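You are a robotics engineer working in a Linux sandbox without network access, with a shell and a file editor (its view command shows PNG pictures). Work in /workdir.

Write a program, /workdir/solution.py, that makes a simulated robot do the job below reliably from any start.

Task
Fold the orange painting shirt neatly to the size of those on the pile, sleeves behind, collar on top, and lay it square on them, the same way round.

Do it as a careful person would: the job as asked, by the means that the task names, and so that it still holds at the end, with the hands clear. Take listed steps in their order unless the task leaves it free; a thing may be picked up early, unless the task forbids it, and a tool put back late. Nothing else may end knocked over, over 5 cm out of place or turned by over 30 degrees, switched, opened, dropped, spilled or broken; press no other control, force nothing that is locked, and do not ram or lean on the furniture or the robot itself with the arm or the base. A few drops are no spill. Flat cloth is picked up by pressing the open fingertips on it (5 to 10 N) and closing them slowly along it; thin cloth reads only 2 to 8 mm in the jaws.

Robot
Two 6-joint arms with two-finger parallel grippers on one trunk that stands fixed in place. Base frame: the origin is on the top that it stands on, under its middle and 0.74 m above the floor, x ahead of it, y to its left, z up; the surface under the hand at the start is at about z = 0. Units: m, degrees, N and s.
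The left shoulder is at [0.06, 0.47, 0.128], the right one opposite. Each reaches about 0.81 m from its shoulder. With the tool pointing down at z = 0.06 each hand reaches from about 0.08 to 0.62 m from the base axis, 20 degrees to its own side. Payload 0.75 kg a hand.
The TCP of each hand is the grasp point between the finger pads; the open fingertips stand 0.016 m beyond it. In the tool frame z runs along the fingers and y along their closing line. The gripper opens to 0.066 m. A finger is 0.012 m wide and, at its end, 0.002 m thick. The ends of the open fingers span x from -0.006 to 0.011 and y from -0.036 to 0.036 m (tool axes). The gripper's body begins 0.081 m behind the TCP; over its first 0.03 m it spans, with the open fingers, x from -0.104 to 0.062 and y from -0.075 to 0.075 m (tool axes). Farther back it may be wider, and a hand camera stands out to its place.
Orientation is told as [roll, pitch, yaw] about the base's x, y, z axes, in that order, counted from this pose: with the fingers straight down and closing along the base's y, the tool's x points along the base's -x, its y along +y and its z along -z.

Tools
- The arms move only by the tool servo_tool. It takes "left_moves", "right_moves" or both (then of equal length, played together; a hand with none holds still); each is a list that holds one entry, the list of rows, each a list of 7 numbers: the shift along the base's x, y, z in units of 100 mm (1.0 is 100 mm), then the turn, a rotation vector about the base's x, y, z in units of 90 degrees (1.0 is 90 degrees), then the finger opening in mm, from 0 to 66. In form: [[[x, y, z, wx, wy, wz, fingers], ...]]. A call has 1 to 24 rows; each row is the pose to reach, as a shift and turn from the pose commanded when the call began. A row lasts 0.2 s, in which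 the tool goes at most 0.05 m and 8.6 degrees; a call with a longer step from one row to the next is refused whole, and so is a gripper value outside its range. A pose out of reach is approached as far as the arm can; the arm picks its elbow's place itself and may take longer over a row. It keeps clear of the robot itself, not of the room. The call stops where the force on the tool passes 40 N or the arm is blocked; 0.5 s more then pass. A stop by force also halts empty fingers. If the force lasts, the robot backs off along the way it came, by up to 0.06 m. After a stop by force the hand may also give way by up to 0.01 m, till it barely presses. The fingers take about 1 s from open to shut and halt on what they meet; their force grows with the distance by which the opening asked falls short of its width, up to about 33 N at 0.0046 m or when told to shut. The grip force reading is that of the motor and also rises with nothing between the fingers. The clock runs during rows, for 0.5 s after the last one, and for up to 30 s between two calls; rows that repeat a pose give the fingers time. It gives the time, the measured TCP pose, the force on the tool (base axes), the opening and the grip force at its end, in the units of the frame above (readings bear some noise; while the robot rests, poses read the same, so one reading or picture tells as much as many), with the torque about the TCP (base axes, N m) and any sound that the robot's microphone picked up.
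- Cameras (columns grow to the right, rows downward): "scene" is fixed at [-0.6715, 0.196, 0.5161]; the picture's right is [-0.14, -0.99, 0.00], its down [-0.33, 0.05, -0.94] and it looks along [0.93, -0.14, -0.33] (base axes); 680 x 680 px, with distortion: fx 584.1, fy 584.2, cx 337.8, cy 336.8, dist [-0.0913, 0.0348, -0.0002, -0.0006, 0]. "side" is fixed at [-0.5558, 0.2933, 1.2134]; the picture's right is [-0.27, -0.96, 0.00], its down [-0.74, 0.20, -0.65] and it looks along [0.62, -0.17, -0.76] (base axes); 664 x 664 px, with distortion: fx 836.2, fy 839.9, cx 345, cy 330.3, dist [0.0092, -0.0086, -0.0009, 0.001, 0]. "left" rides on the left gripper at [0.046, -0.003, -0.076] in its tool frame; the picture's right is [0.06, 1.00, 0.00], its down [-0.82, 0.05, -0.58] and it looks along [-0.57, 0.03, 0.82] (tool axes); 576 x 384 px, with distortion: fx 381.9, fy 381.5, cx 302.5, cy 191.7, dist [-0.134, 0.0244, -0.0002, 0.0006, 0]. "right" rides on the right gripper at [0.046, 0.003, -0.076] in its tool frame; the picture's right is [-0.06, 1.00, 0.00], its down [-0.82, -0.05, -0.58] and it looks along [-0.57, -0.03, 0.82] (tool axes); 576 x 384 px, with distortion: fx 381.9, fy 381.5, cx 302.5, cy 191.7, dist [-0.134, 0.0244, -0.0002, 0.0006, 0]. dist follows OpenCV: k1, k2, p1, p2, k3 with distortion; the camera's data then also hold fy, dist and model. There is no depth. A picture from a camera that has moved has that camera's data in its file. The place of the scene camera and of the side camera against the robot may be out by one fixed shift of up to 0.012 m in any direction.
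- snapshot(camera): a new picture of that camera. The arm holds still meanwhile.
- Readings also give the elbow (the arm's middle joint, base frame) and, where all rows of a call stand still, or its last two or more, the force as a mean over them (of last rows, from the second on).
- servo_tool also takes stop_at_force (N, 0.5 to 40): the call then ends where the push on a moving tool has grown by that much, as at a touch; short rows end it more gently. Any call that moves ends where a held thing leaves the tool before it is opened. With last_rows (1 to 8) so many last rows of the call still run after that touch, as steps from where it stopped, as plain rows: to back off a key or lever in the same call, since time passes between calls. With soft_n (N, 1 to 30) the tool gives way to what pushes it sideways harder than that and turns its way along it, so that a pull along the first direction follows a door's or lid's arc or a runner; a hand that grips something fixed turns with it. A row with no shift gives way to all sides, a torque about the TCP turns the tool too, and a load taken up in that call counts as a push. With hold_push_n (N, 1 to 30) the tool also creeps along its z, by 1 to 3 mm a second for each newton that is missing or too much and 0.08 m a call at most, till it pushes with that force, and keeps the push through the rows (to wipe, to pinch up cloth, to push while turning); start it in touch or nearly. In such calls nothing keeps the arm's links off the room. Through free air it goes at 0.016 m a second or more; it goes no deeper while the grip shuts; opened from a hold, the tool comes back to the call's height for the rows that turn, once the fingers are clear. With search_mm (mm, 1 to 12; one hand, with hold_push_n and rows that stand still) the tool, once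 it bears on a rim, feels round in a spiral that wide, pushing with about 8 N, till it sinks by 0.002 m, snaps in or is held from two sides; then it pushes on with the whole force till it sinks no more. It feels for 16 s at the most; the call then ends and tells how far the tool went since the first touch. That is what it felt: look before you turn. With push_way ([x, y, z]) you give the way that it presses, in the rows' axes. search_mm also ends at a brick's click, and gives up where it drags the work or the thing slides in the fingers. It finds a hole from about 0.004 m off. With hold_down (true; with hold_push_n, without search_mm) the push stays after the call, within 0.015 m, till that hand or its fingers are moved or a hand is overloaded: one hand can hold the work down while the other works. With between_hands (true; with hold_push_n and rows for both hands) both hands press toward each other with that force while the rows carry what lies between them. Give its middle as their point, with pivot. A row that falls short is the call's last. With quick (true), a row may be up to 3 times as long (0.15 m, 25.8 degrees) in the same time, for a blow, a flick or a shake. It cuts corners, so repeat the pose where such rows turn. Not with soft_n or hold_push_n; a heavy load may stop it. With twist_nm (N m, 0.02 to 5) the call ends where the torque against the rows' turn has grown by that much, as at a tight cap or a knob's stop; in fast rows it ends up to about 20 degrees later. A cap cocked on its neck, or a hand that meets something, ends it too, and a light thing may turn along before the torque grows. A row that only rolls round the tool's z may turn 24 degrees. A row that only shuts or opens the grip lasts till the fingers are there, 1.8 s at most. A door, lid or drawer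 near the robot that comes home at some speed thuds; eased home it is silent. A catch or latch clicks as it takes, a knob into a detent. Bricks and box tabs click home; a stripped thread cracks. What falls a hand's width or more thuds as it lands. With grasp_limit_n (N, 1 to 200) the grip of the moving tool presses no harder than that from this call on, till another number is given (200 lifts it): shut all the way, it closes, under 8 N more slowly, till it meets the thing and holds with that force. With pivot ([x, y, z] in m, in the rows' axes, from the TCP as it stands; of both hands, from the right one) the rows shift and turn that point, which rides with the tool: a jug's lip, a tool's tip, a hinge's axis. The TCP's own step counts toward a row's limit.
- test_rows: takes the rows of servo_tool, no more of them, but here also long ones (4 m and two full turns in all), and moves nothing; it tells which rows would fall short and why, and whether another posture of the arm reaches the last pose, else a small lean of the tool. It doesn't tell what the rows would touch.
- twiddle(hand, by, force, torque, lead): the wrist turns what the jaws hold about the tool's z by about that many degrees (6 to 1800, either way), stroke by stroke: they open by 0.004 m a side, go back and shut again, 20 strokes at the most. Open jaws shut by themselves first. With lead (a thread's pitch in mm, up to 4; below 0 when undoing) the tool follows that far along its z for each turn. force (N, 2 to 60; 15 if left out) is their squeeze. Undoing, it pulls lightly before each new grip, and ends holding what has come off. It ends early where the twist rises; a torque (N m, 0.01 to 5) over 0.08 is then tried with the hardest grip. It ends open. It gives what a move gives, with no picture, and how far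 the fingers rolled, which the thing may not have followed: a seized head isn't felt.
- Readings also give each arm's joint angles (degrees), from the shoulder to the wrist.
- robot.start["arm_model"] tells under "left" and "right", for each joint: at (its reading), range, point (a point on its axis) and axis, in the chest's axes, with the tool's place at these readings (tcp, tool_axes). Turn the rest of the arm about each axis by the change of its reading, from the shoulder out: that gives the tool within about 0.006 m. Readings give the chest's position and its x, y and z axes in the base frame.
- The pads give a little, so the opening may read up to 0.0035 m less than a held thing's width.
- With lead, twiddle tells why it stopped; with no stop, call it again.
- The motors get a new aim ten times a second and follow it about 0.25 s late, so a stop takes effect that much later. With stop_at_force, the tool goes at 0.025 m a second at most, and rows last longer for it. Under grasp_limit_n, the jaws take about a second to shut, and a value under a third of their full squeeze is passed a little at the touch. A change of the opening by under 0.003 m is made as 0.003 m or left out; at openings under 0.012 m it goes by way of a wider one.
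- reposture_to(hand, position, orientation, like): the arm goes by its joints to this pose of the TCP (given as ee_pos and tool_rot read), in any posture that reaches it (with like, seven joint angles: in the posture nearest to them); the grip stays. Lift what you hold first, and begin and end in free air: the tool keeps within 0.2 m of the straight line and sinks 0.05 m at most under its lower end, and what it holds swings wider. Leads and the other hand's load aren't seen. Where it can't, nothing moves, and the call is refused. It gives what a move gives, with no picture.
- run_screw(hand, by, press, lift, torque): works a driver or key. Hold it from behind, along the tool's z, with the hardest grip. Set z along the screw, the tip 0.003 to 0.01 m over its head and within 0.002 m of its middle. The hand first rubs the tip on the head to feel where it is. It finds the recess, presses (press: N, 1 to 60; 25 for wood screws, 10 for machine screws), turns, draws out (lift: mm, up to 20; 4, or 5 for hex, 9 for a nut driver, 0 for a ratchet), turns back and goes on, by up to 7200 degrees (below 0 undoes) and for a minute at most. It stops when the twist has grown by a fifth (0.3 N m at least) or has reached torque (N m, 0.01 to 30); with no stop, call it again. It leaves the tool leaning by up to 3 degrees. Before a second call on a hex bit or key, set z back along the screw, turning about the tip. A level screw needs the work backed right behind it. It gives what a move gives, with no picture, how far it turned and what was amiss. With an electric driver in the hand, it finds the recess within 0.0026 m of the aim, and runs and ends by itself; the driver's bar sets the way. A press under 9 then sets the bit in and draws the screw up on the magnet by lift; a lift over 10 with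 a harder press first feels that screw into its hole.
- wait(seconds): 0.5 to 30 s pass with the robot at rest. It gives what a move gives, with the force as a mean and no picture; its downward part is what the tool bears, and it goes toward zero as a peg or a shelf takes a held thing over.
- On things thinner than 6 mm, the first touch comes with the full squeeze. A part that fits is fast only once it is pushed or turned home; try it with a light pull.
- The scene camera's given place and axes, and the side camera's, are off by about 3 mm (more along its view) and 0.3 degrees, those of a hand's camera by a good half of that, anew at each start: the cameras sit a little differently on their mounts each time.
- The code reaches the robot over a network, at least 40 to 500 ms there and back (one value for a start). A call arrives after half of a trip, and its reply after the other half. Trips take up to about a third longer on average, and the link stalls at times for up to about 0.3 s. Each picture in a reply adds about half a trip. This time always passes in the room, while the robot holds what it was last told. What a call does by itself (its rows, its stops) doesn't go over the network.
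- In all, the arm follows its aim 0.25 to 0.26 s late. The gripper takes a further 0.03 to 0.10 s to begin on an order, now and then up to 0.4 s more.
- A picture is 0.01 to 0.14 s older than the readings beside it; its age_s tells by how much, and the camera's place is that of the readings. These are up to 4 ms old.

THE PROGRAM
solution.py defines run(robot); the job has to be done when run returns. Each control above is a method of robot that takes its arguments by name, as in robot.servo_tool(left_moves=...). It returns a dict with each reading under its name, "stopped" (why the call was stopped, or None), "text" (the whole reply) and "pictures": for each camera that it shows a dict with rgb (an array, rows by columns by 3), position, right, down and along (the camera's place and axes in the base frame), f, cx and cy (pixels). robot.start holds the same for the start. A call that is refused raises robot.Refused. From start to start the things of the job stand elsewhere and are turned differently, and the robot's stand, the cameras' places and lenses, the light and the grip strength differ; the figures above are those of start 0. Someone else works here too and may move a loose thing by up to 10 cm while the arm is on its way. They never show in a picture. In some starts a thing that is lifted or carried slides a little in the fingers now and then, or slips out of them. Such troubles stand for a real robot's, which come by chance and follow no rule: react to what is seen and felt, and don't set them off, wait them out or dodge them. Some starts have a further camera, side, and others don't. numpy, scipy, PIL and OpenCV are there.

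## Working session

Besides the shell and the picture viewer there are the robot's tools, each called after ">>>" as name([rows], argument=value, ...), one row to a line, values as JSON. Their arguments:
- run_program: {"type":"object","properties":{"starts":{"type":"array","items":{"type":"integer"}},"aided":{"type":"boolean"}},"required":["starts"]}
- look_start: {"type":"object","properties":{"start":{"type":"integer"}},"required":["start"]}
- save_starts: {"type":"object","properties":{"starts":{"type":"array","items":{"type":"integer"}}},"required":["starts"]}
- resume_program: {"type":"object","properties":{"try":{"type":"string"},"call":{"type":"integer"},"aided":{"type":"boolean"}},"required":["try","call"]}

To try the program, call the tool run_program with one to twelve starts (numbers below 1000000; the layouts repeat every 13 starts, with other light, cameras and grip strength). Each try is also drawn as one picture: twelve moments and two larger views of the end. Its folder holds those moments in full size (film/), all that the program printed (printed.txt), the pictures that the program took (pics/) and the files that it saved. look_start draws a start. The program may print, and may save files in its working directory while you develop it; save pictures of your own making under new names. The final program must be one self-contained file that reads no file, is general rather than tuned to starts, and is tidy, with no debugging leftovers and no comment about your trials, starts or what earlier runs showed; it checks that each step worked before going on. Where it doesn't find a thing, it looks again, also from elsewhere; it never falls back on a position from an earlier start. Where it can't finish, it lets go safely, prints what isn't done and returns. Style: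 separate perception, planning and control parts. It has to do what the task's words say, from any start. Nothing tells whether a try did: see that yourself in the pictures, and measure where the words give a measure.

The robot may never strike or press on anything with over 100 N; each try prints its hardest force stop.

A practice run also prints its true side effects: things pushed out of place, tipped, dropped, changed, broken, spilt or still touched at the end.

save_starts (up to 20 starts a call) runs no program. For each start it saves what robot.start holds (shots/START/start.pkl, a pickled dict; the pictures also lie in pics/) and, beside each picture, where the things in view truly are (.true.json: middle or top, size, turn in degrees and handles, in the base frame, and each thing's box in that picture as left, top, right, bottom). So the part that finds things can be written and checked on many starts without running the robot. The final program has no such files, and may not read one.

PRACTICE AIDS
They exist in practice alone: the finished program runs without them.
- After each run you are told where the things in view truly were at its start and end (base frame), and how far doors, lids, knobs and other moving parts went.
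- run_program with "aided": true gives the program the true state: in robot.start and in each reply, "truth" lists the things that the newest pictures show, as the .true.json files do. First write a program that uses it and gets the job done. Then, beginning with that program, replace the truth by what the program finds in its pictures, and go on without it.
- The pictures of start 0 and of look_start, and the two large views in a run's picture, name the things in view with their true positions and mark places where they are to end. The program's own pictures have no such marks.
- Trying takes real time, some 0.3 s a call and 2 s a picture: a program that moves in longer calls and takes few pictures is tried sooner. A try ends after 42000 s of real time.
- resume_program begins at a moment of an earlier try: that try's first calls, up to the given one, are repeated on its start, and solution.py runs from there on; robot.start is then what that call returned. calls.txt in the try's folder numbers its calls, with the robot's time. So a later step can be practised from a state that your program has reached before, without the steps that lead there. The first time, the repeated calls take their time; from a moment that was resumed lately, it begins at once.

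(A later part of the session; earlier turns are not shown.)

```bash
cd /workdir; cat src/20_reach.py src/25_moves.py
```

```text
# ======================================================================================
# Planning: postures and paths of the arms
# ======================================================================================

PARKED = np.radians([25, -42, 100, 0, 105, 0])
YAWS = np.radians(np.arange(-180, 180, 10))
LEANS = np.radians(np.arange(-110, 111, 5))
TIP = np.array([0.002, 0.0, FINGERTIP])
NEAREST_REACH, EASY_SPAN = 0.168, 0.58


class Room:
    """What the arms must keep clear of: the mast, their own bases, the table, the walls and the pile.

    The caution widens the berth round the robot's own parts after a move has fallen short.
    """

    def __init__(self, wall_behind=-0.2, wall_ahead=0.56, pile=None):
        self.wall_ahead, self.wall_behind, self.pile, self.caution = wall_ahead, wall_behind, pile, 0.0

    def floor(self, xy):
        """How high the fingertips have to stay so as not to push the pile."""
        return (self.pile.height + 0.012) * np.clip((0.035 - self.pile.distance(xy)) / 0.02, 0, 1)

    def gap(self, hand, q):
        balls = arm_balls(hand, q)
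        x, y, z = np.moveaxis(balls, -1, 0)
        mast = np.hypot(x + 0.3 * np.clip(z - 0.08, 0, 0.5) - 0.07 * (z > 0.58), y)
        mast = mast - np.interp(z - BALL_RADII, [0.04, 0.1, 0.52, 0.6], [MAST_FOOT, 0.048, 0.04, 0.07])
        base = np.hypot(x - SHOULDER[hand][0], y - SHOULDER[hand][1])
        fingers = np.arange(len(BALL_RADII)) < 2
        base = np.where(fingers, np.hypot(base, np.maximum(z - 0.043, 0)) - NEAREST_REACH + BALL_RADII[0],
                        np.where(z < 0.2, base - ARM_FOOT - 0.009, 1))
        table = np.where(fingers, 1, z - 0.015)
        walls = np.minimum(self.wall_ahead - x, x - self.wall_behind) - 0.01
        robot = np.minimum(mast - 0.01 * fingers, base) - self.caution
        return (np.minimum(robot, np.minimum(table, walls)) - BALL_RADII).min(-1)


def camera_postures(view, places, along, room):
    """Postures that put the hand's camera at such places, looking along such ways; with its places and axes."""
    right = unit(np.cross(along, [1.0, 0, 0]))
    spins = turn(2, np.radians(np.arange(0, 360, 20)))
    cameras = (np.stack([right, np.cross(along, right), along], -1)[:, None] @ spins).reshape(-1, 3, 3)
    places = np.repeat(places, len(spins), 0)
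    axes = cameras @ view.mount[1].T
    q, possible = joints_for(view.hand, places - axes @ view.mount[0], axes)
    possible &= (np.abs(q[:, 3]) < np.radians(60)) & (q[:, 4] > np.radians(25))
    possible[possible] = room.gap(view.hand, q[possible]) > 0.025
    return q[possible], places[possible], cameras[possible]


def calibration_postures(view, flower, room, seed):
    """Postures on the hand's own side that look at the print from all round, in the order of the wrist's roll."""
    side = SIDE[view.hand]
    places = lattice([0.1, -0.1, 0.22], [0.45, 0.45, 0.57], 0.05).reshape(-1, 3) * [1, side, 1]
    q, places, _ = camera_postures(view, places, unit(flower - places), room)
    own_side = (side * arm_balls(view.hand, q)[..., 1] - BALL_RADII).min(-1) > 0.03
    easy = (q[:, 0] > np.radians(-40)) & (q[:, 0] < np.radians(100)) & (q[:, 2] < np.radians(145))
    steepness = np.where(own_side & easy, unit(places - flower)[:, 2], 0)
    q = q[steepness > min(0.55, 0.8 * steepness.max())]
    scaled = q * [2, 2, 1.5, 1.5, 1.5, 0.7]
    chosen = [np.random.default_rng(seed).integers(len(q))]
    while len(chosen) < 8:
        chosen.append(np.argmax(norm(scaled[:, None] - scaled[chosen]).min(1)))
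    return sorted(q[chosen], key=lambda posture: posture[5])


class Lookouts:
    """The postures from which a hand's camera looks down on the table while the other arm is parked."""

    def __init__(self, view, room):
        self.view, self.clear = copy.copy(view), clear_of_fingers(view)
        spots = lattice([0.04, -0.07], [0.46, 0.42], 0.07).reshape(-1, 2) * [1, SIDE[view.hand]]
        places = np.vstack([at_height(spots, height) for height in (0.44, 0.56)])
        ways = unit(at_height(np.vstack([[0, 0], 0.35 * heading(np.arange(6) * np.pi / 3)]), -1))
        q, places, axes = camera_postures(
            view, np.repeat(places, len(ways), 0), np.tile(ways, (len(places), 1)), room)
        pair = {view.hand: q, OTHER[view.hand]: PARKED}
        free = gap_between_arms(pair["left"], pair["right"]) > 0.08
        self.q, self.view.position, self.view.axes = q[free], places[free, None], axes[free]

    def best(self, points, now, used):
        """The posture that sees most of the points most steeply and is unlike those used, with its worth."""
        columns, rows = np.moveaxis(self.view.project(points).astype(int), -1, 0)
        seen = self.clear[rows.clip(0, self.clear.shape[0] - 1), columns.clip(0, self.clear.shape[1] - 1)] > 0
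        steepness = unit(self.view.position - points)[..., 2]
        worth = (seen * np.where(steepness > 0.81, steepness, 0.3 * steepness)).mean(1)
        worth -= 0.01 * np.abs(self.q - now).max(1)
        for posture in used:
            worth -= np.abs(self.q - posture).max(1) < 0.3
        return worth.max(), self.q[np.argmax(worth)]


def joint_ramp(start, end):
    """Rows, by hand, that go straight in the joints at the pace of free moves."""
    count = 1
    for hand in HANDS:
        tcp, axes = tool_pose(hand, np.linspace(start[hand], end[hand], 13))
        count = max(count, 12 * norm(np.diff(tcp, axis=0)).max() / 0.085,
                    12 * norm(turn_between(axes[:-1], axes[1:])).max() / np.radians(21))
    return {hand: np.linspace(start[hand], end[hand], int(np.ceil(count)) + 1)[1:] for hand in HANDS}


def free_route(start, goal, room, fixed=()):
    """Rows from one pair of postures to another that keep clear of everything; fixed hands stay put."""
    def margins(postures):
        gaps = [gap_between_arms(postures["left"], postures["right"]) - 0.04]
        for hand, q in postures.items():
            gaps += [room.gap(hand, q) - 0.015, arm_balls(hand, q)[..., 2] - BALL_RADII - 0.09]
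        return np.array([np.min(gap) for gap in gaps])

    def drawn_back(hand, share, amount, swinging):
        q = start[hand] + share * (goal[hand] - start[hand])
        swing = swinging * (np.minimum(q[0], PARKED[0]) - q[0])
        return q if hand in fixed else q + amount * np.r_[swing, (PARKED - q)[1:5], 0]

    def detours():
        yield []
        for shares in ([(0.5, 0.5)], [(1, 0)], [(0, 1)], [(0.15, 0.15), (0.85, 0.85)], [(0, 0), (1, 1)]):
            for amounts in sorted(itertools.product((0, 0.3, 0.6, 1), repeat=2), key=sum):
                for swinging in (0.5, 0):
                    yield [{hand: drawn_back(hand, share[i], amounts[i], swinging) for i, hand in enumerate(HANDS)}
                           for share in shares]

    start, goal = ({hand: postures[hand] for hand in HANDS} for postures in (start, goal))
    allowed = np.minimum(np.minimum(margins(start), margins(goal)) - 0.004, 0)
    best, least = None, 0.012
    for detour in detours():
        legs = list(zip([start] + detour, detour + [goal]))
        way = {hand: np.concatenate([np.linspace(a[hand], b[hand], 40) for a, b in legs]) for hand in HANDS}
        lack = (allowed - margins(way)).max()
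        if lack < least:
            best, least = legs, lack
        if lack <= 0:
            break
    if best is None:
        raise Trouble("no free way for the arms")
    ramps = [joint_ramp(*leg) for leg in best]
    return {hand: np.concatenate([ramp[hand] for ramp in ramps]) for hand in HANDS}


class Stroke:
    """A path of one hand's fingertips, from rows of x, y, z, the tool's yaw and how firmly that is to be kept.

    The slants (plane vectors, radians) tell which way the tool tilts from straight down. Up to the row of a pinch
    the hand stands off the path along its closing line; after it, the tool swings outward as far as the reach asks.
    """

    def __init__(self, hand, rows, pinch=-np.inf, slants=(0, 0), standoff=(0, 0)):
        self.points, self.yaw, self.firmness, self.pinch = rows[:, :3], rows[:, 3], rows[:, 4], pinch
        self.standoffs = (np.arange(len(rows)) <= pinch)[:, None] * at_height(standoff, 0)
        reach, tool = self.points - SHOULDER[hand], TOOL_LENGTH + FINGERTIP
        outward = unit(reach[:, :2])
        kink = np.arccos(np.clip((norm(reach) ** 2 + tool ** 2 - EASY_SPAN ** 2) / (2 * tool * norm(reach)), -1, 0.9))
        swing = np.clip(np.arccos(-unit(reach)[:, 2]) - kink - (outward * slants).sum(-1), 0, 1.3)
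        swing *= np.clip((np.arange(len(rows)) - pinch) / 4, 0, 1)
        self.tilts = Rotation.from_rotvec(at_height(-across(slants + swing[:, None] * outward), 0)).as_matrix()

    def pose(self, index, twist, lean):
        axes = self.tilts[index] @ tool_axes(self.yaw[index] + twist, lean)
        closing = unit(axes[..., 1] * [1, 1, 0])
        tips = self.points[index] + closing * (closing * self.standoffs[index]).sum(-1, keepdims=True)
        return tcp_at(tips, axes), axes


def tcp_at(tips, axes):
    """Where the TCP is when the lower edge of the fingertips is at these points."""
    return tips - axes @ TIP + 0.007 * np.abs(axes[..., 2:, 0]) * UP


def posture_costs(hand, stroke, room, other):
    """For each point of a stroke and each way to hold the tool: how awkward that is (inf if impossible).

    other is the other arm's track of joint angles, or its stroke if that is yet to be planned, or None.
    """
    tcp, axes = stroke.pose(np.arange(len(stroke.points))[:, None, None], YAWS[:, None], LEANS)
    q, possible = joints_for(hand, tcp, axes)
    if stroke.pinch >= 0:
        pressed = tcp[stroke.pinch] - stroke.standoffs[0] - 0.008 * UP
        possible[stroke.pinch] &= joints_for(hand, pressed, axes[stroke.pinch])[1]
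    cost = (8 * stroke.firmness[:, None] * wrap(YAWS, np.pi) ** 2)[..., None] + 0.5 * LEANS ** 2
    possible &= cost < 12
    gap = room.gap(hand, q[possible])
    index = np.nonzero(possible)[0]
    crowding = 0
    if isinstance(other, Stroke):
        way = (other.points - stroke.points)[index, None]
        beyond = ((arm_balls(hand, q[possible]) - stroke.points[index, None] - way / 2) * unit(way)).sum(-1)
        crowding = 40 * np.clip((beyond + BALL_RADII).max(-1) + 0.01, 0, 1)
    elif other is not None:
        pair = {hand: q[possible], OTHER[hand]: other[index]}
        gap = np.minimum(gap, gap_between_arms(pair["left"], pair["right"]) - 0.015 - room.caution)
    slack = np.minimum(q[possible] - JOINT_MIN, JOINT_MAX - q[possible]).min(-1)
    extra = np.full(cost.shape, np.inf)
    tight = crowding + 60 * np.clip(0.02 - gap, 0, 1) + 6 * np.clip(0.12 - slack, 0, 1) + 0.02 * q[possible, 5] ** 2
    extra[possible] = np.where(gap > 0, tight, np.inf)
    return cost + extra, q


def plan_stroke(hand, stroke, room, other=None, start_q=None):
    """Joint angles along a stroke, with the tool turned and leaned as little as the reach allows, and the cost."""
    costs, q = posture_costs(hand, stroke, room, other)
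    total = costs[0]
    if start_q is not None:
        apart = np.where(np.isfinite(total), np.abs(q[0] - start_q).max(-1), np.inf)
        total = np.where(apart <= apart.min(), total, np.inf)
    moves = list(itertools.product(range(-1, 2), range(-3, 4)))
    origins = []
    for cost, before, after in zip(costs[1:], q[..., 3::2], q[1:, ..., 3::2]):
        padded = np.pad(np.dstack([total, before]), ((0, 0), (3, 3), (0, 0)), constant_values=np.inf)
        options = np.array([np.roll(padded, move, (0, 1))[:, 3:-3] for move in moves])
        rolls = np.abs(options[..., 1:] - after).max(-1)
        options = np.where(rolls < 0.8, options[..., 0] + (np.square(moves) @ [0.12, 0.08])[:, None, None], np.inf)
        origins.append(options.argmin(0))
        total = options.min(0) + cost
    if not np.isfinite(total.min()):
        raise Trouble(f"the {hand} hand cannot follow the path")
    states = [np.array(np.unravel_index(total.argmin(), total.shape))]
    for origin in origins[::-1]:
        states.append(states[-1] - moves[origin[states[-1][0] % len(YAWS), states[-1][1]]])
    states = np.array(states[::-1])
    coarse = q[np.arange(len(states)), states[:, 0] % len(YAWS), states[:, 1]]
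    eased = ndimage.gaussian_filter1d(states.astype(float), 1.0, axis=0, mode="nearest")
    offsets = [YAWS[0], LEANS[0]] + eased * [YAWS[1] - YAWS[0], LEANS[1] - LEANS[0]]
    fine, possible = joints_for(hand, *stroke.pose(np.arange(len(states)), *offsets.T))
    possible &= np.abs(fine - coarse).max(-1) < 0.5
    return np.where(possible[:, None], fine, coarse), total.min() / len(states)


def plan_strokes(strokes, room, now=None):
    """Joint angles for strokes of equal length that are played together, and the cost.

    now holds the postures of hands that go on from where they are, or that stay there.
    """
    now = now or {}
    count = len(next(iter(strokes.values())).points)
    tracks = {hand: np.tile(q, (count, 1)) for hand, q in now.items() if hand not in strokes}
    farthest_first = sorted(strokes, key=lambda hand: -norm(strokes[hand].points - SHOULDER[hand]).max())
    total = 0
    for hand in farthest_first:
        other = tracks.get(OTHER[hand], strokes.get(OTHER[hand]))
        tracks[hand], cost = plan_stroke(hand, strokes[hand], room, other, now.get(hand))
        total += cost
    return {hand: tracks[hand] for hand in strokes}, total


def waypoint(points, yaw, firmness):
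    """The rows of all hands' strokes at one moment."""
    return np.column_stack([points, *np.broadcast_arrays(yaw, firmness, points[:, 0])[:2]])


def trace(waypoints):
    """Rows (moment by hand by column) that lead through the waypoints, all hands in step."""
    rows = [np.array(waypoints[:1])]
    for a, b in zip(waypoints, waypoints[1:]):
        count = max(norm((b - a)[:, :3]).max() / 0.041, np.abs(b - a)[:, 3].max() / np.radians(14), 1)
        rows.append(np.linspace(a, b, int(np.ceil(count)) + 1)[1:])
    return np.concatenate(rows)


# ======================================================================================
# Planning: spreading the shirt out
# ======================================================================================

HOVER, LOW = 0.075, 0.012
LONGEST_HANG, LAY_SWEEP = 0.51, 0.07
# At an edge, the fingers meet so far inside the cloth. The hand moves in by this share of its opening as they shut,
# so that the inner finger hardly drags the cloth and the outer one sweeps all its layers up.
BITE, SCOOP = 0.02, 1 / 3
SIDE_GRIPS = np.array([CUFF_TOP - [0.002, BITE], HEM_CORNER + [0.018, -BITE]])


class Move:
    """Joint tracks that come down on the first waypoint, pinch there, let go at the last and draw back.

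    Outward points from the pinch over the cloth's edge. The fingers begin at the opening and let go by the parting;
    the wipe then brushes the pinched bit flat. Two hands that work close together toe in (radians), which keeps their
    wrists apart. What they pinch has to be at least of that thickness. The outcome outlines where the cloth is to lie
< truncated lines 280-319 >
...] = rest[hand]
        self.outcome = hem.to_table(self.hem.to_local(self.outcome))


def first_possible(plan, options, most):
    """The plan for the first of the options that the arms can follow, or None."""
    for option in itertools.islice(options, most):
        try:
            return plan(*option)
        except Trouble:
            continue
    return None


def cheapest(plan, options):
    """The plan for that one of the options which suits the arms best."""
    moves = [move for move in (first_possible(plan, [option], 1) for option in options) if move]
    if not moves:
        raise Trouble("the arms cannot follow the path")
    return min(moves, key=lambda move: move.cost)


def awkwardness(hand, tips):
    """Roughly how far (m) places of the fingertips lie outside the hand's easy reach."""
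    offset, height = tips[..., :2] - SHOULDER[hand][:2], tips[..., 2]
    radius = norm(offset)
    past_middle = np.clip(0.1 - SIDE[hand] * tips[..., 1], 0, 0.1) / 0.1
    return (np.maximum(np.hypot(radius, height - 0.08) - 0.66, 0) + np.maximum(0.21 + 0.2 * height - radius, 0)
            + past_middle * np.maximum(0.1 - 0.1 * height - 0.1 * SIDE[hand] * tips[..., 1] - tips[..., 0], 0))


def best_spots(bench, angles, body, marks, visits):
    """Frames on the table, the best first, in which a body of cloth lies free, its marks can be pinched and the
    hands reach the places that they visit; all these are given in the frame."""
    origins = lattice([0.0, -0.14], [0.54, 0.5], 0.02).reshape(-1, 2) * [1, bench.side]
    origins, angles = np.repeat(origins, len(angles), 0), np.tile(angles, len(origins))
    frames = Frame(origins[:, None], angles[:, None])
    inside = [point for point in lattice(body.min(0) + 0.03, body.max(0), 0.06).reshape(-1, 2)
              if cv2.pointPolygonTest(np.float32(body), point, False) > 0]
    body, marks = frames.to_table(np.vstack([around(body, 0.05), inside])), frames.to_table(marks)
    intrusion = np.maximum(0.012 - bench.clearance(body), 0)
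    cost = 4 * np.maximum(0.01 - bench.on_table(body), 0).mean(1) + 0.3 * np.maximum(0.1 - norm(body).min(1), 0)
    cost[(bench.on_table(body) < 0).mean(1) > 0.15] = np.inf
    cost += 4 * np.maximum(0.045 - bench.pile.distance(body).min(1), 0)
    cost += 3 * intrusion.max(1) + 20 * intrusion[:, -len(inside):].max(1)
    cost += (2 * np.maximum(0.025 - bench.on_table(marks), 0) + np.maximum(0.045 - bench.clearance(marks), 0)).sum(1)
    for hand, places in visits.items():
        tips = at_height(frames.to_table(places[:, :2]), places[:, 2])
        cost += awkwardness(hand, tips).sum(1) + 0.1 * ((norm(tips - SHOULDER[hand]) - 0.45) ** 2).mean(1)
        cost += 8 * np.maximum(tips[..., 0].max(1) + 0.045 - bench.walls[1], 0)
        cost += 20 * np.maximum(NEAREST_REACH + 0.012 - norm(tips[..., :2] - SHOULDER[hand][:2]).min(1), 0)
    while np.isfinite(cost.min()):
        best = np.argmin(cost)
        yield Frame(origins[best], angles[best])
        cost[norm(origins - origins[best]) + 0.2 * np.abs(angles - angles[best]) < 0.05] = np.inf


def laying_path(ends, depths, way, sweep, floor=0.0):
    """Places (moment by hand) that lay hanging cloth down along a way, so that the hands end at these points.

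    depths tells how much cloth hangs under each hand; its lower end is first swept along so that it trails.
    """
    depths = np.asarray(depths, float)
    stages = [(-0.03, sweep), (0.02, 0.8 * sweep), (0.4 * depths.min(), 0), (depths.min() - LOW, 0),
              (depths.max() - LOW, 0)]
    places = [at_height(ends - way * (np.maximum(depths - laid, 0) + lag + 0.008)[:, None],
                        floor + np.maximum(depths - laid, LOW)) for laid, lag in dict.fromkeys(stages)]
    places[0][:, :2] = places[1][:, :2] - 0.02 * way
    return np.array(places + [at_height(ends, floor + LOW)])


def lift_and_lay(starts, yaw, twist, laying, firmness, stages=((0.05, 0.3), (0.35, 0.7), (0.7, 0.95))):
    """Waypoints that lift cloth from the starts, turn it by the twist on the way and follow the laying path.

    The stages tell which shares of the way and of the rise are done together.
    """
    tops = laying[0]
    middle, arms = starts.mean(0), (starts - starts.mean(0))[:, :2]
    waypoints = [waypoint(starts, yaw, 3)]
    for travel, rise in stages:
        tilt = rise * (tops[:, 2] - tops[:, 2].mean())
        spread = np.sqrt(np.maximum(norm(arms) ** 2 - tilt ** 2, 0))[:, None] * heading(bearing(arms) + travel * twist)
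        centre = middle + np.array([travel, travel, rise]) * (tops.mean(0) - middle)
        waypoints.append(waypoint(centre + at_height(spread, tilt), yaw + travel * twist, firmness))
    return waypoints + [waypoint(places, yaw + twist, firmness) for places in laying]


def plan_one_handed_lay(bench, room, hand, grip, inward, floor=0.0):
    """One hand lifts the shirt at a grip and lays it down at full length, with that end toward the pile (inward) or
    away from it. The stacker cannot reach so far, and only brings it over."""
    length = LONGEST_HANG if hand == bench.folder else LONGEST_HANG / 2
    body = box([0.02 - length, -0.08], [0, 0.08])
    laying = laying_path(np.zeros((1, 2)), [length], np.array([1.0, 0]), 0.05, floor=0.008)
    visits = {OTHER[hand]: np.array([[0 if inward else 0.08 - length, 0, 0]]), hand: laying[[0, 2, -1], 0]}
    angles = bench.side * np.radians(np.arange(70, 111, 10) - 180 * inward)
    spot = next(best_spots(bench, angles, body, np.array([[0, 0], [0.03 - length, 0]]), visits), None)
    if spot is None:
        raise Trouble("there is no room for the shirt")
    waypoints = lift_and_lay(at_height(grip.origin[None], floor + 0.004), grip.angle, 0,
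                             at_height(spot.to_table(laying[..., :2]), laying[..., 2]), 0)
    waypoints[0][:, 4] = 0.5
    return Move(room, [hand], waypoints, spot.to_table(body), opening=0.036, parting=0.04)


def plan_drawing_out(bench, room, sight, corners, inward):
    """Lay the shirt out by the first of these corners that a hand reaches."""
    return first_possible(lambda hand, corner: plan_one_handed_lay(bench, room, hand, sight.grip_at(corner), inward),
                          itertools.product((bench.folder, bench.stacker), corners[:4]), 8)


def plan_clearing(bench, room):
    """Take the shirt off the pile."""
    grip = Frame(bench.pile.frame.to_table([0.02, 0]), bench.pile.frame.angle)
    return plan_one_handed_lay(bench, room, bench.stacker, grip, False, bench.pile.height + 0.01)


def plan_two_handed_lay(bench, room, starts, ends, body, way, angles, marks, gather=0.0, outward=(0, 0)):
    """Folder and stacker lift the cloth at the starts and lay it down where there is room.

    Their ends, the body of the cloth, the way of laying it and the marks that are to be pinched next are given in the
    cloth's frame. As it sinks, the folder draws nearer to the stacker by the gather.
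    """
    hands = [bench.folder, bench.stacker]
    laying = laying_path(ends, ends @ way - (body @ way).min(), way, LAY_SWEEP)
    laying[:, 0, 0] += gather * np.clip((laying[:, 0, 2] - LOW) / 0.2, 0, 1)
    visits = {hand: np.vstack([laying[[0, 2, -1], i], at_height(marks[i], 0)]) for i, hand in enumerate(hands)}
    yaw = bearing(starts[0] - starts[1])

    def plan(spot):
        places = at_height(spot.to_table(laying[..., :2]), laying[..., 2])
        before, after = wrap(np.array([yaw, bearing(places[-1, 0] - places[-1, 1])]) - bench.side * np.pi / 2)
        waypoints = lift_and_lay(at_height(starts, 0), yaw, after - before, places, 0.12)
        return Move(room, hands, waypoints, spot.to_table(body), outward, parting=0.026, wipe=0.02 * spot.turned(way))

    return first_possible(plan, zip(best_spots(bench, angles, body, np.vstack(marks), visits)), 6)


def within_reach(bench, grips):
    """Whether the folder can take the first of two points while the stacker takes the second."""
    strain = max(awkwardness(hand, at_height(grip, 0)) for hand, grip in zip((bench.folder, bench.stacker), grips))
    return strain < 0.1 and bench.side * unit(grips[0] - grips[1])[1] > -0.35 and bench.on_table(grips).min() > 0.012


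def plan_stretching(bench, room, sight, head):
    """Both hands lift a drawn-out shirt by its head and its tail, so that it falls open, and lay it down: away
    from the robot where the table is deep enough for that, else toward it."""
    tails = sight.ranked_corners(lambda corners: norm(corners - head))
    heads = sight.ranked_corners(lambda corners: norm(corners - tails[0]) - 0.5 * norm(corners - head))
    options = [np.array([sight.grip_at(end).origin for end in (heads[0], tail)]) for tail in tails[:2]]
    options = [grips[np.argsort(-bench.side * grips[:, 1])] for grips in options if norm(grips[0] - grips[1]) > 0.33]
    sense, gather = (-1, 0.0) if bench.front > 0.52 else (1, 0.52 - bench.front)
    way = np.array([0, sense * bench.side])

    def plan(grips):
        span = min(norm(grips[0] - grips[1]) + 0.02, 0.48)
        ends = np.array([[min(span, 0.48 - gather), 0], [0, 0]])
        body = np.vstack([ends + [[0.02, 0], [-0.02, 0]], [0.14, 0] - 0.32 * way, [span - 0.14, 0] - 0.24 * way])
        return plan_two_handed_lay(bench, room, grips, ends, body, way,
                                   bench.side * np.radians(90 + sense * np.arange(-7.5, 31, 7.5)),
                                   [body[[2]], ends[[1]] - 0.02 * way], span - ends[0, 0])

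    return next(filter(None, (plan(grips) for grips in options if within_reach(bench, grips))), None)


def side_grips(sight, lie, sign):
    """About where to pinch the sleeve and the hem corner of one side of a spread shirt."""
    def place(pattern_point):
        return lie.place(np.asarray(pattern_point) * [1, sign])

    grips = place(SIDE_GRIPS)
    for i, (corner, outward) in enumerate(((CUFF_TOP, [0, 1]), (HEM_CORNER, [-1, 1]))):
        expected = place(corner)
        if min(sight.bench.on_table(expected), sight.bench.clearance(expected)) > 0.006:
            found = sight.corner_near(expected, unit(place(corner + outward) - expected))
            grip = grips[i] + found - expected
            grips[i] = grip if read_map(sight.depth, grip) > 0.005 else sight.grip_at(found).origin
    return grips


def plan_spreading(bench, room, sight, bite, grips, sign, tuck=0.0):
    """Both hands lift the shirt by the sleeve and the hem corner of one side and lay it flat toward the robot,
    with its collar away from the pile. The tuck tells how far short of its end the sleeve is taken."""
    outward = sign * across(unit(grips[0] - grips[1]))
    bites = np.array([sight.bite(grip, outward, bite) for grip in grips])
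    if not within_reach(bench, bites):
        return None
    held = SIDE_GRIPS - np.outer(np.maximum((grips - bites) @ outward + [tuck, 0], 0), [0, 1])
    slack = max(norm(held[0] - held[1]) - norm(bites[0] - bites[1]) - 0.04, 0)
    ends = (held + [[0.018, -0.006], [0.018 + slack, -0.006]]) * [1, bench.side]
    marks = [CUFF_TOP * [[1, 0.95], [1, -0.95]], HEM_CORNER * [[1, 0.95], [1, 0.4], [1, -0.4], [1, -0.9]]]
    return plan_two_handed_lay(bench, room, bites, ends, PATTERN, np.array([0, bench.side]),
                               bench.side * np.radians(np.arange(70, 131, 5)), marks, outward=outward)


class Unfolding:
    """Chooses the moves that work a crumpled shirt open.

    Whatever the shirt hangs by, a corner of it comes lowest. Hung by that corner in turn and then stretched between
    both ends, it falls open so far that a sleeve and the hem corner of the same side show. By these it is laid flat.
    If laying it again and again does not help, its body is twisted and is hung out by a sleeve.
    """

    def __init__(self, bench, room, seed):
        self.bench, self.room = bench, room
        self.chance = np.random.default_rng(seed)
        self.stage, self.released, self.spreads = "opened", np.zeros((0, 2)), 0

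    def spreading_offers(self, sight, bite, lie, flanks):
        bench, room = self.bench, self.room
        if lie.misfit(sight) < 0.022 and sight.share() > 0.8:
            near = np.sign(lie.frame.ahead[1])
            for sign in (-near, near) if sight.shows_print() else (near, -near):
                grips = side_grips(sight, lie, sign)
                tuck = SIDE_GRIPS[0, 1] - sign * lie.in_pattern(grips[0])[1]
                yield plan_spreading(bench, room, sight, bite, grips, sign, tuck * (tuck > 0.025))
        for flank in flanks:
            if flank.doubt < flanks[0].doubt + 0.006:
                grips = np.array([sight.grip_at(corner).origin for corner in (flank.cuff, flank.hem)])
                yield plan_spreading(bench, room, sight, bite, grips, flank.sign)

    def offers(self, sight, bite, lie):
        """Moves (or None where one is out of reach) with the stages that they lead to, the most promising first."""
        bench, room, hung = self.bench, self.room, self.stage.startswith("hung")
        most_doubt = 0.028 if hung else 0.04 if sight.share() < 0.42 else 0.0485
        flanks = [flank for flank in find_flanks(sight)[:3] if flank.doubt < most_doubt]
        if self.spreads < 4 - sight.shows_print() or (is_flat(sight, lie) and self.spreads < 6):
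            yield from (("spread", move) for move in self.spreading_offers(sight, bite, lie, flanks))
        else:
            yield "hung by a corner", plan_drawing_out(bench, room, sight, [flank.cuff for flank in flanks], False)
        if flanks:
            yield "hung by a corner", plan_drawing_out(bench, room, sight, [flanks[0].hem], True)
        if self.stage == "hung by a corner":
            yield "opened", plan_stretching(bench, room, sight, self.released[0])
        if hung:
            tails = sight.ranked_corners(lambda corners: norm(corners - self.released[0]))
            inward = bench.side * (self.released[0] - tails[0])[1] > 0
            yield "hung by a corner", plan_drawing_out(bench, room, sight, tails, inward)
        ajar = sight.share() > 0.45
        yield ("hung by a corner" if ajar else "hung",
               plan_drawing_out(bench, room, sight, sight.ranked_corners(self.freshness), ajar))

    def freshness(self, corners):
        """How far corners stick out; those just let go of count less, lest the same pleats be pinched again."""
        stale = (norm(corners[:, None] - self.released) < 0.07).any(1)
        return norm(corners - corners.mean(0)) - stale + self.chance.uniform(0, 0.05 * len(self.released), len(corners))

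    def choose(self, sight, bite, lie, skip):
        """The best offer after skipping so many, as far as there are any."""
        possible = ((stage, move) for stage, move in self.offers(sight, bite, lie) if move)
        return [(self.stage, None), *itertools.islice(possible, skip + 1)][-1]

    def note(self, stage, move):
        self.stage, self.released, self.spreads = stage, move.ends, (self.spreads + 1) * (stage == "spread")
```

```bash
cd /workdir; cat src/27_folds.py src/30_control.py
```

```text
# ======================================================================================
# Planning: folding the shirt and stacking it
# ======================================================================================

WIPE = 0.03
TOE_IN = 0.2
CORNER_INSET, TAPER = 0.024, 0.01
# How far from its shoulder a hand can pinch with its fingers upright, lay cloth down and carry it.
PINCH_REACH, LAY_REACH, CARRY_REACH = 0.62, 0.77, 0.775
# A folded shirt's upper and lower halves are together this long; the rest goes into its round crease.
BOTH_HALVES = 0.403
# The lower half slides on by this much while the upper one is laid on it.
HEM_SLIDE = 0.022
X_FLOOR, X_TOE, X_LAST = 0.016, 0.2, (0.085, 0.118)
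# The shoulders are pinched this far beside the middle of the collar.
SHOULDER_LANE = 0.068


def side_fold(lie, sign, width):
    """The line about which one side is folded in. The strip tapers, so that its hem end hides under the chest."""
    ends = lie.place((np.array([[0, -0.013], [0.42, -0.004]]) + [0, width / 2 + FOLD_LOSS]) * [1, sign])
    return Frame(ends.mean(0), bearing(ends[1] - ends[0]) + sign * np.pi / 2)


def plan_side_fold(bench, room, sight, bite, lie, sign, fold):
    """Both hands carry a sleeve and a hem corner over a fold line, low enough to leave the rest of the cloth lying."""
    grips = np.array([sight.bite(grip, fold.ahead, bite) for grip in side_grips(sight, lie, sign)])
    reach, landing = fold.beyond(grips) - [0.004, 0.001], np.array([0.018, 0.014])
    arc = ((0, 0, 0, 3), (0.5, 0.5, 0.014, 1), (1, 0.8, 0.012, 1), (1.5, 0.5, landing + 0.004, 1), (2, 0, landing, 3))
    waypoints = [waypoint(at_height(grips - (travel * reach)[:, None] * fold.ahead, rise * reach + lift),
                          fold.angle + np.pi / 2, firmness) for travel, rise, lift, firmness in arc]
    outcome = np.where(fold.beyond(lie.place(PATTERN))[:, None] > 0, fold.origin, lie.place(PATTERN))
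    return Move(room, [bench.folder, bench.stacker], waypoints, outcome, fold.ahead, wipe=-WIPE * fold.ahead)


def plan_lengthwise(room, frame, stages, outward, wipe, outcome, hem=None):
    """Both hands pinch an end of the cloth side by side and go through stages: their two places in the frame, a shift
    along it and a height."""
    firmness = np.r_[3, np.ones(len(stages) - 2), 3]
    waypoints = [waypoint(at_height(frame.to_table(places + [shift, 0]), height), frame.angle + np.pi / 2, firm)
                 for (places, shift, height), firm in zip(stages, firmness)]
    toe_in = TOE_IN + 3 * max(0.13 - np.ptp(stages[0][0][:, 1]), 0)
    return cheapest(lambda *hands: Move(room, hands, waypoints, frame.to_table(outcome), outward * frame.ahead,
                                        wipe=wipe * frame.ahead, toe_in=toe_in, hem=hem), itertools.permutations(HANDS))


def stations_within(hand, strip, lanes, reach):
    """The stations of the strip at which a hand has one of the lanes within this reach."""
    stations = np.arange(-0.4, 0.7, 0.002)
    spans = norm(strip.places(stations[:, None], lanes) - SHOULDER[hand][:2]).min(1)
    return stations[spans <= max(reach, spans.min())]


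def shoulder_grips(oblong, bite):
    """Where to pinch the shoulders beside the collar, and how far the collar's tips reach beyond that."""
    lanes = oblong.collar_lane + SHOULDER_LANE * np.array([1, -1])
    grips = np.column_stack([np.maximum(oblong.limits(lanes)[1], oblong.tips[:, 0] - 0.016) - bite, lanes])
    return grips, oblong.length - grips[:, 0].mean()


def closing_stages(pile, places, lead, hem):
    """The stages that bring the collar, which leads the hands so far, over a hem at that station and lay it down."""
    end = hem - HEM_SLIDE - (2 * (pile.length + SETTLING) - BOTH_HALVES - lead)
    return [(places, hem + HEM_VIEW, 0.128), (places, end + X_LAST[0], X_LAST[1]), (places, end, 0.02)]


def plan_towing(bench, room, strip, bite):
    """Draw the strip by its hem, over the pile if need be, until both hands can reach its collar."""
    lanes = strip.lanes(0.02, CORNER_INSET)
    grips = np.column_stack([strip.limits(lanes)[0] + bite, lanes])
    tow = np.clip(strip.length - 0.008 - stations_within(bench.stacker, strip, lanes, PINCH_REACH).max(),
                  0.05, -stations_within(bench.folder, strip, lanes, LAY_REACH).min())
    landing = bench.pile.height + 0.026 if bench.pile.distance(strip.places(-tow, lanes)).min() < 0.06 else LOW
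    stages = [(grips, 0, 0), (grips, 0.01, 0.08), (grips, 0.03 - tow, 0.09), (grips, -tow, landing)]
    return plan_lengthwise(room, strip.frame, stages, -1, -0.02, strip.corners() - [tow, 0])


def plan_half_fold(bench, room, strip, bite):
    """Draw the strip off the pile by its shoulders, then fold them over its hem, which brings the chest on top."""
    grips, lead = shoulder_grips(strip, bite)
    abreast, lanes = grips - [grips[:, 0].mean(), 0], grips[:, 1]
    stations = np.arange(-0.1, strip.length, 0.002)
    crowded = bench.pile.distance(strip.places(stations[:, None], np.linspace(-0.07, 0.07, 5))).min(1) < 0.03
    clear, trail = stations[crowded].max(initial=stations[0]) + 0.105, BOTH_HALVES - 0.032 - lead

    def plan(reach):
        farthest = stations_within(bench.stacker, strip, lanes, reach).max()
        # Lifting the shoulders higher draws the strip on as well, where the reach runs out.
        gain = np.clip(clear + trail - farthest, 0, 0.055)
        turn_back, height = min(clear + trail - gain, farthest), 0.12 + 1.4 * gain
        hem = turn_back + gain - trail
        stages = [(grips, 0, 0), (grips, 0.044, 0.06), *[(abreast, turn_back, height)] * 2,
                  *closing_stages(bench.pile, abreast * [-1, 1], lead, hem)]
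        outcome = box([hem - 0.085, -strip.width / 2], [hem + 0.15, strip.width / 2])
        return plan_lengthwise(room, strip.frame, stages, 1, -WIPE, outcome,
                               Frame(strip.places(hem, 0), strip.frame.angle))

    return first_possible(plan, zip(CARRY_REACH - np.arange(0, 0.08, 0.02)), 4)


def can_refold(packet):
    """Whether the fingers can take the folded shirt's shoulders without its hem or the pile."""
    return packet.gap > 0.008 and 2 * packet.length - BOTH_HALVES > 0.04


def plan_refolding(bench, room, packet, bite):
    """Peel the upper half of the folded shirt back by its shoulders and lay it down again, true and to length."""
    hem = Frame(packet.places(BOTH_HALVES - packet.length, -packet.skew / 2), packet.frame.angle + np.pi)
    grips, lead = shoulder_grips(packet, bite)
    grips = hem.to_local(packet.frame.to_table(grips))
    abreast = np.outer(packet.strip_lane + SHOULDER_LANE * np.array([-1, 1]), [0, 1])
    stages = [(grips, 0, 0), (grips, 0.085, 0.118), *closing_stages(bench.pile, abreast, lead, 0)]
    outcome = hem.to_local(packet.frame.to_table(packet.corners()))
    return plan_lengthwise(room, hem, stages, -1, -WIPE, outcome, hem)


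def place_on_pile(pile, packet):
    """The frame in which the folded shirt lies square on the pile."""
    return Frame(pile.frame.to_table([(pile.length - packet.length) / 2 - pile.tail, 0]), pile.frame.angle)


def plan_carrying(bench, room, packet, bite):
    """Both hands take the folded shirt by its sides, where they hold its hem too, and lay it on the pile."""
    source, target = packet.frame, place_on_pile(bench.pile, packet)
    signs = np.sign(bench.side * target.ahead[0]) * np.array([1, -1])
    station = min(BOTH_HALVES - packet.length - 0.03, packet.length - 0.075)
    held = np.column_stack([[station] * 2, packet.lanes(station, bite + TAPER)[(signs > 0).astype(int)]])
    grips, ends = source.to_table(held), target.to_table(held)
    laying = laying_path(ends, held[:, 0], target.ahead, 0.015, bench.pile.height + X_FLOOR)
    before, after = wrap(bearing(np.array([grips[0] - grips[1], ends[0] - ends[1]])) - bench.side * np.pi / 2)
    waypoints = lift_and_lay(at_height(grips, 0.004), source.angle, after - before, laying, 0.5,
                             ((0.05, 0.4), (0.15, 0.9), (0.45, 1), (0.75, 1)))
    return Move(room, [bench.folder, bench.stacker], waypoints, target.to_table(packet.corners()),
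                np.outer(signs, across(source.ahead)), opening=0.054, parting=0.026,
                wipe=0.025 * np.outer(signs, across(target.ahead)), toe_in=X_TOE, thickness=0.005)


# ======================================================================================
# Control: moving the arms, pinching and letting go
# ======================================================================================

OPEN = 66.0
JOINT_FRICTION = np.radians([0.1, 0.42, 0.42, 0.15, 0.15, 0.1])
# Sag of each joint by the lever of the elbow, of the wrist and of the tool (radians per metre).
JOINT_SAG = np.radians([[0, 0, 0], [1.22, 1.63, 1.5], [0, 1.55, 0.6], [0, 0, 2.4], [0, 0, 1.5], [0, 0, 0]])


def sag(hand, q):
    """How far the soft joints give under the arm's weight."""
    def heights(q):
        elbow, tcp, axes = arm_chain(hand, q)
        tool = TOOL_LENGTH * axes[..., 2, 2]
        return np.stack([elbow[..., 2], tcp[..., 2] - tool, tool], -1)

    levers = (heights(q[..., None, :] + 1e-4 * np.eye(6)) - heights(q)[..., None, :]) / 1e-4
    return -(JOINT_SAG * levers).sum(-1)


class Arms:
    """Both arms, driven by true joint angles: reading errors, sag and friction are made up for here."""

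    def __init__(self, robot):
        self.robot = robot
        self.reply = robot.start
        self.room = Room()
        self.errors = {hand: np.zeros(9) for hand in HANDS}
        self.opening = {hand: OPEN for hand in HANDS}
        self.balance = {hand: WhiteBalance() for hand in HANDS}
        self.posture, self.order, self.drift = {}, {}, {}
        for hand in HANDS:
            self.catch_up(hand)

    def read_joints(self, hand):
        axes = Rotation.from_euler("xyz", self.reply[f"{hand}_tool_rot"], degrees=True).as_matrix() @ TOOL_DOWN
        return joints_for(hand, np.array(self.reply[f"{hand}_ee_pos"]), axes)[0]

    def catch_up(self, hand, sagged=True):
        """Take the arm's aim from its readings, as at the start or after a call that was cut short."""
        q = self.read_joints(hand)
        self.posture[hand] = q + self.errors[hand][:6]
        self.order[hand] = tool_pose(hand, q - sagged * sag(hand, q))
        self.drift[hand] = np.zeros(6)

    def set_errors(self, errors):
        for hand in HANDS:
            self.posture[hand] = self.posture[hand] + (errors[hand] - self.errors[hand])[:6]
        self.errors = errors

    def tip(self, hand, measured=False):
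        """The lower edge of the fingertips, as aimed at or as measured."""
        q = self.read_joints(hand) + self.errors[hand][:6] if measured else self.posture[hand]
        tcp, axes = tool_pose(hand, q)
        return tcp - tcp_at(np.zeros(3), axes)

    def holds(self, hand, thickness=0.0007):
        return self.opening[hand] == 0 and self.reply[f"{hand}_grip_width"] > thickness

    def view(self, hand):
        view = View(self.robot.snapshot(camera=hand)["pictures"][hand], hand, self.read_joints(hand))
        view.correct(self.errors[hand])
        self.balance[hand].apply(view)
        return view

    def orders_for(self, hand, track):
        """The poses to ask for so that the arm truly follows the track."""
        aims, before = [], self.posture[hand]
        for q in track:
            self.drift[hand] = np.clip(self.drift[hand] + (q - before) / np.radians(0.6), -1, 1)
            aims.append(q + JOINT_FRICTION * self.drift[hand])
            before = q
        return tool_pose(hand, np.array(aims) - sag(hand, track) - self.errors[hand][:6])

    def play(self, tracks, openings=None, quick=False):
        """Follow tracks of joint angles, a row each; rows that are too long for one step are split."""
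        count = len(next(iter(tracks.values())))
        tracks = {hand: np.vstack([self.posture[hand], track]) for hand, track in tracks.items()}
        longest, widest = (0.135, np.radians(23.5)) if quick else (0.0425, np.radians(7.2))
        parts = np.ones(count)
        for hand, track in tracks.items():
            tcp, axes = tool_pose(hand, track)
            parts = np.max([parts, norm(np.diff(tcp, axis=0)) / longest,
                            norm(turn_between(axes[:-1], axes[1:])) / widest], 0)
        times = np.concatenate([i + np.arange(1, n + 1) / n for i, n in enumerate(np.ceil(parts).astype(int))])
        grips = {hand: np.broadcast_to((openings or {}).get(hand, self.opening[hand]), count) for hand in tracks}
        for chunk in np.array_split(times, np.ceil(len(times) / 24)):
            self.send({hand: np.stack([np.interp(chunk, np.arange(count + 1), joint) for joint in track.T], -1)
                       for hand, track in tracks.items()},
                      {hand: grips[hand][np.ceil(chunk - 1e-9).astype(int) - 1] for hand in tracks}, quick)

    def send(self, tracks, openings, quick):
        moves = {}
        for hand, track in tracks.items():
            tcp, axes = self.orders_for(hand, track)
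            origin, origin_axes = self.order[hand]
            steps = norm(np.diff(np.vstack([origin, tcp]), axis=0))
            turns = norm(turn_between(np.concatenate([[origin_axes], axes[:-1]]), axes))
            quick = bool(quick or steps.max() > 0.0498 or turns.max() > np.radians(8.5))
            moves[f"{hand}_moves"] = [np.column_stack(
                [10 * (tcp - origin), turn_between(origin_axes, axes) / (np.pi / 2), openings[hand]]).tolist()]
            self.posture[hand], self.order[hand] = track[-1], (tcp[-1], axes[-1])
            self.opening[hand] = float(openings[hand][-1])
        self.servo(list(tracks), **moves, **({"quick": True} if quick else {}))
        if any(self.opening[hand] == 0 and not self.holds(hand) for hand in tracks):
            raise Trouble("the cloth slipped out of the fingers")

    def servo(self, hands, **arguments):
        try:
            self.reply = self.robot.servo_tool(**arguments)
            astray = any(norm(self.tip(hand, True) - self.tip(hand)) > 0.035 for hand in hands)
            fault = self.reply["stopped"] or ((astray or "out of reach" in self.reply["text"]) and "it fell short")
        except self.robot.Refused as refusal:
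            fault = str(refusal)
        if fault:
            self.room.caution = min(self.room.caution + 0.005, 0.015) * (fault == "it fell short")
            for hand in hands:
                self.catch_up(hand)
            raise Trouble(f"a move was cut short ({fault})")

    def go(self, postures, openings=None):
        """Move through free air."""
        fixed = [hand for hand in HANDS if self.opening[hand] == 0 and hand not in postures]
        rows = free_route(self.posture, {**self.posture, **postures}, self.room, fixed)
        moving = [hand for hand in HANDS if hand in postures or np.abs(rows[hand] - self.posture[hand]).max() > 1e-6]
        self.play({hand: np.vstack([rows[hand], rows[hand][-1]]) for hand in moving}, openings, quick=True)

    def take_up(self, postures, opening=OPEN):
        """Go to these postures with empty hands; an arm that has none is parked."""
        goal = {hand: np.r_[PARKED[:5], self.posture[hand][5]] for hand in HANDS}
        goal = {hand: q for hand, q in goal.items()
                if np.abs(q - self.posture[hand]).max() > 1e-3 or self.opening[hand] != OPEN}
        if goal or postures:
            self.go({**goal, **postures}, {hand: opening if hand in postures else OPEN for hand in HANDS})

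    def anchor(self, hand):
        """Tell the robot the hand's order outright, since presses and stops shift it by amounts known only roughly."""
        tcp, axes = self.order[hand]
        try:
            self.reply = self.robot.reposture_to(
                hand=hand, position=tcp.tolist(), like=self.reply[f"{hand}_joint angles"],
                orientation=Rotation.from_matrix(axes @ TOOL_DOWN).as_euler("xyz", degrees=True).tolist())
        except self.robot.Refused:
            self.catch_up(hand)

    def approach(self, move):
        """Set the open fingers down where a move begins."""
        self.take_up({hand: track[0] for hand, track in move.tracks.items()}, move.opening)
        for hand in move.hands:
            self.anchor(hand)
        self.follow(move, np.r_[1:move.pinch + 1], move.opening)

    def press(self, move, push, shares):
        """Press the fingertips on the cloth with this force (N) while they shut, row by row, by these shares."""
        starts = {hand: self.tip(hand, True) for hand in move.hands}
        sweeps = {hand: at_height(spot - self.tip(hand)[:2], 0) for hand, spot in zip(move.hands, move.starts)}
        moves = {f"{hand}_moves": [[[*(10 * share * sweep).tolist(), 0, 0, 0, (1 - share) * move.opening]
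                                    for share in shares]] for hand, sweep in sweeps.items()}
        self.opening.update(dict.fromkeys(move.hands, 0.0))
        self.servo(move.hands, **moves, hold_push_n=push, push_way=[0, 0, -1])
        for hand, sweep in sweeps.items():
            tcp, axes = self.order[hand]
            self.order[hand] = tcp + sweep + ((self.tip(hand, True) - starts[hand])[2] - 0.001) * UP, axes
            tcp, axes = tool_pose(hand, self.posture[hand])
            self.posture[hand] = joints_for(hand, tcp + sweep, axes)[0]

    def pinch(self, move, push):
        """Shut the fingers slowly on the cloth; if they are stopped on the way, they go on from there."""
        for shares in ([0] * 7 + [0.16, 0.32, 0.48, 0.64, 1], [1, 1]):
            with contextlib.suppress(Trouble):
                return self.press(move, push, shares)
            for hand in move.hands:
                self.catch_up(hand, sagged=not self.reply["stopped"])

    def follow(self, move, rows, openings):
        self.play({hand: track[rows] for hand, track in move.tracks.items()}, dict.fromkeys(move.hands, openings))

    def back_out(self, move):
        """Undo a pinch and draw back."""
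        self.follow(move, np.r_[move.pinch, move.pinch, move.pinch:-1:-1], move.opening)

    def finish(self, move):
        """Carry the cloth on from the move's pause, let go and draw back."""
        rows = np.r_[move.pause + 1:move.release + 1, move.release, move.release:len(move.rows)]
        self.follow(move, rows, np.where(np.arange(len(rows)) <= move.release - move.pause, 0, move.parting))

    def lead(self, hand, places):
        """Move one hand's fingertips on from where they are, through these places."""
        stroke = Stroke(hand, trace([waypoint(np.array([place]), 0, 0) for place in [self.tip(hand), *places]])[:, 0])
        tracks, _ = plan_strokes({hand: stroke}, self.room, self.posture)
        self.play({hand: tracks[hand][1:]})

    def open(self, hands, opening):
        self.play({hand: self.posture[hand][None] for hand in hands}, dict.fromkeys(hands, opening))

    def drop(self, hand):
        """Open a hand where it stands, whatever else has failed."""
        self.opening[hand] = OPEN
        with contextlib.suppress(Trouble):
            self.servo([hand], **{f"{hand}_moves": [[[0, 0, 0, 0, 0, 0, OPEN]]]})
```

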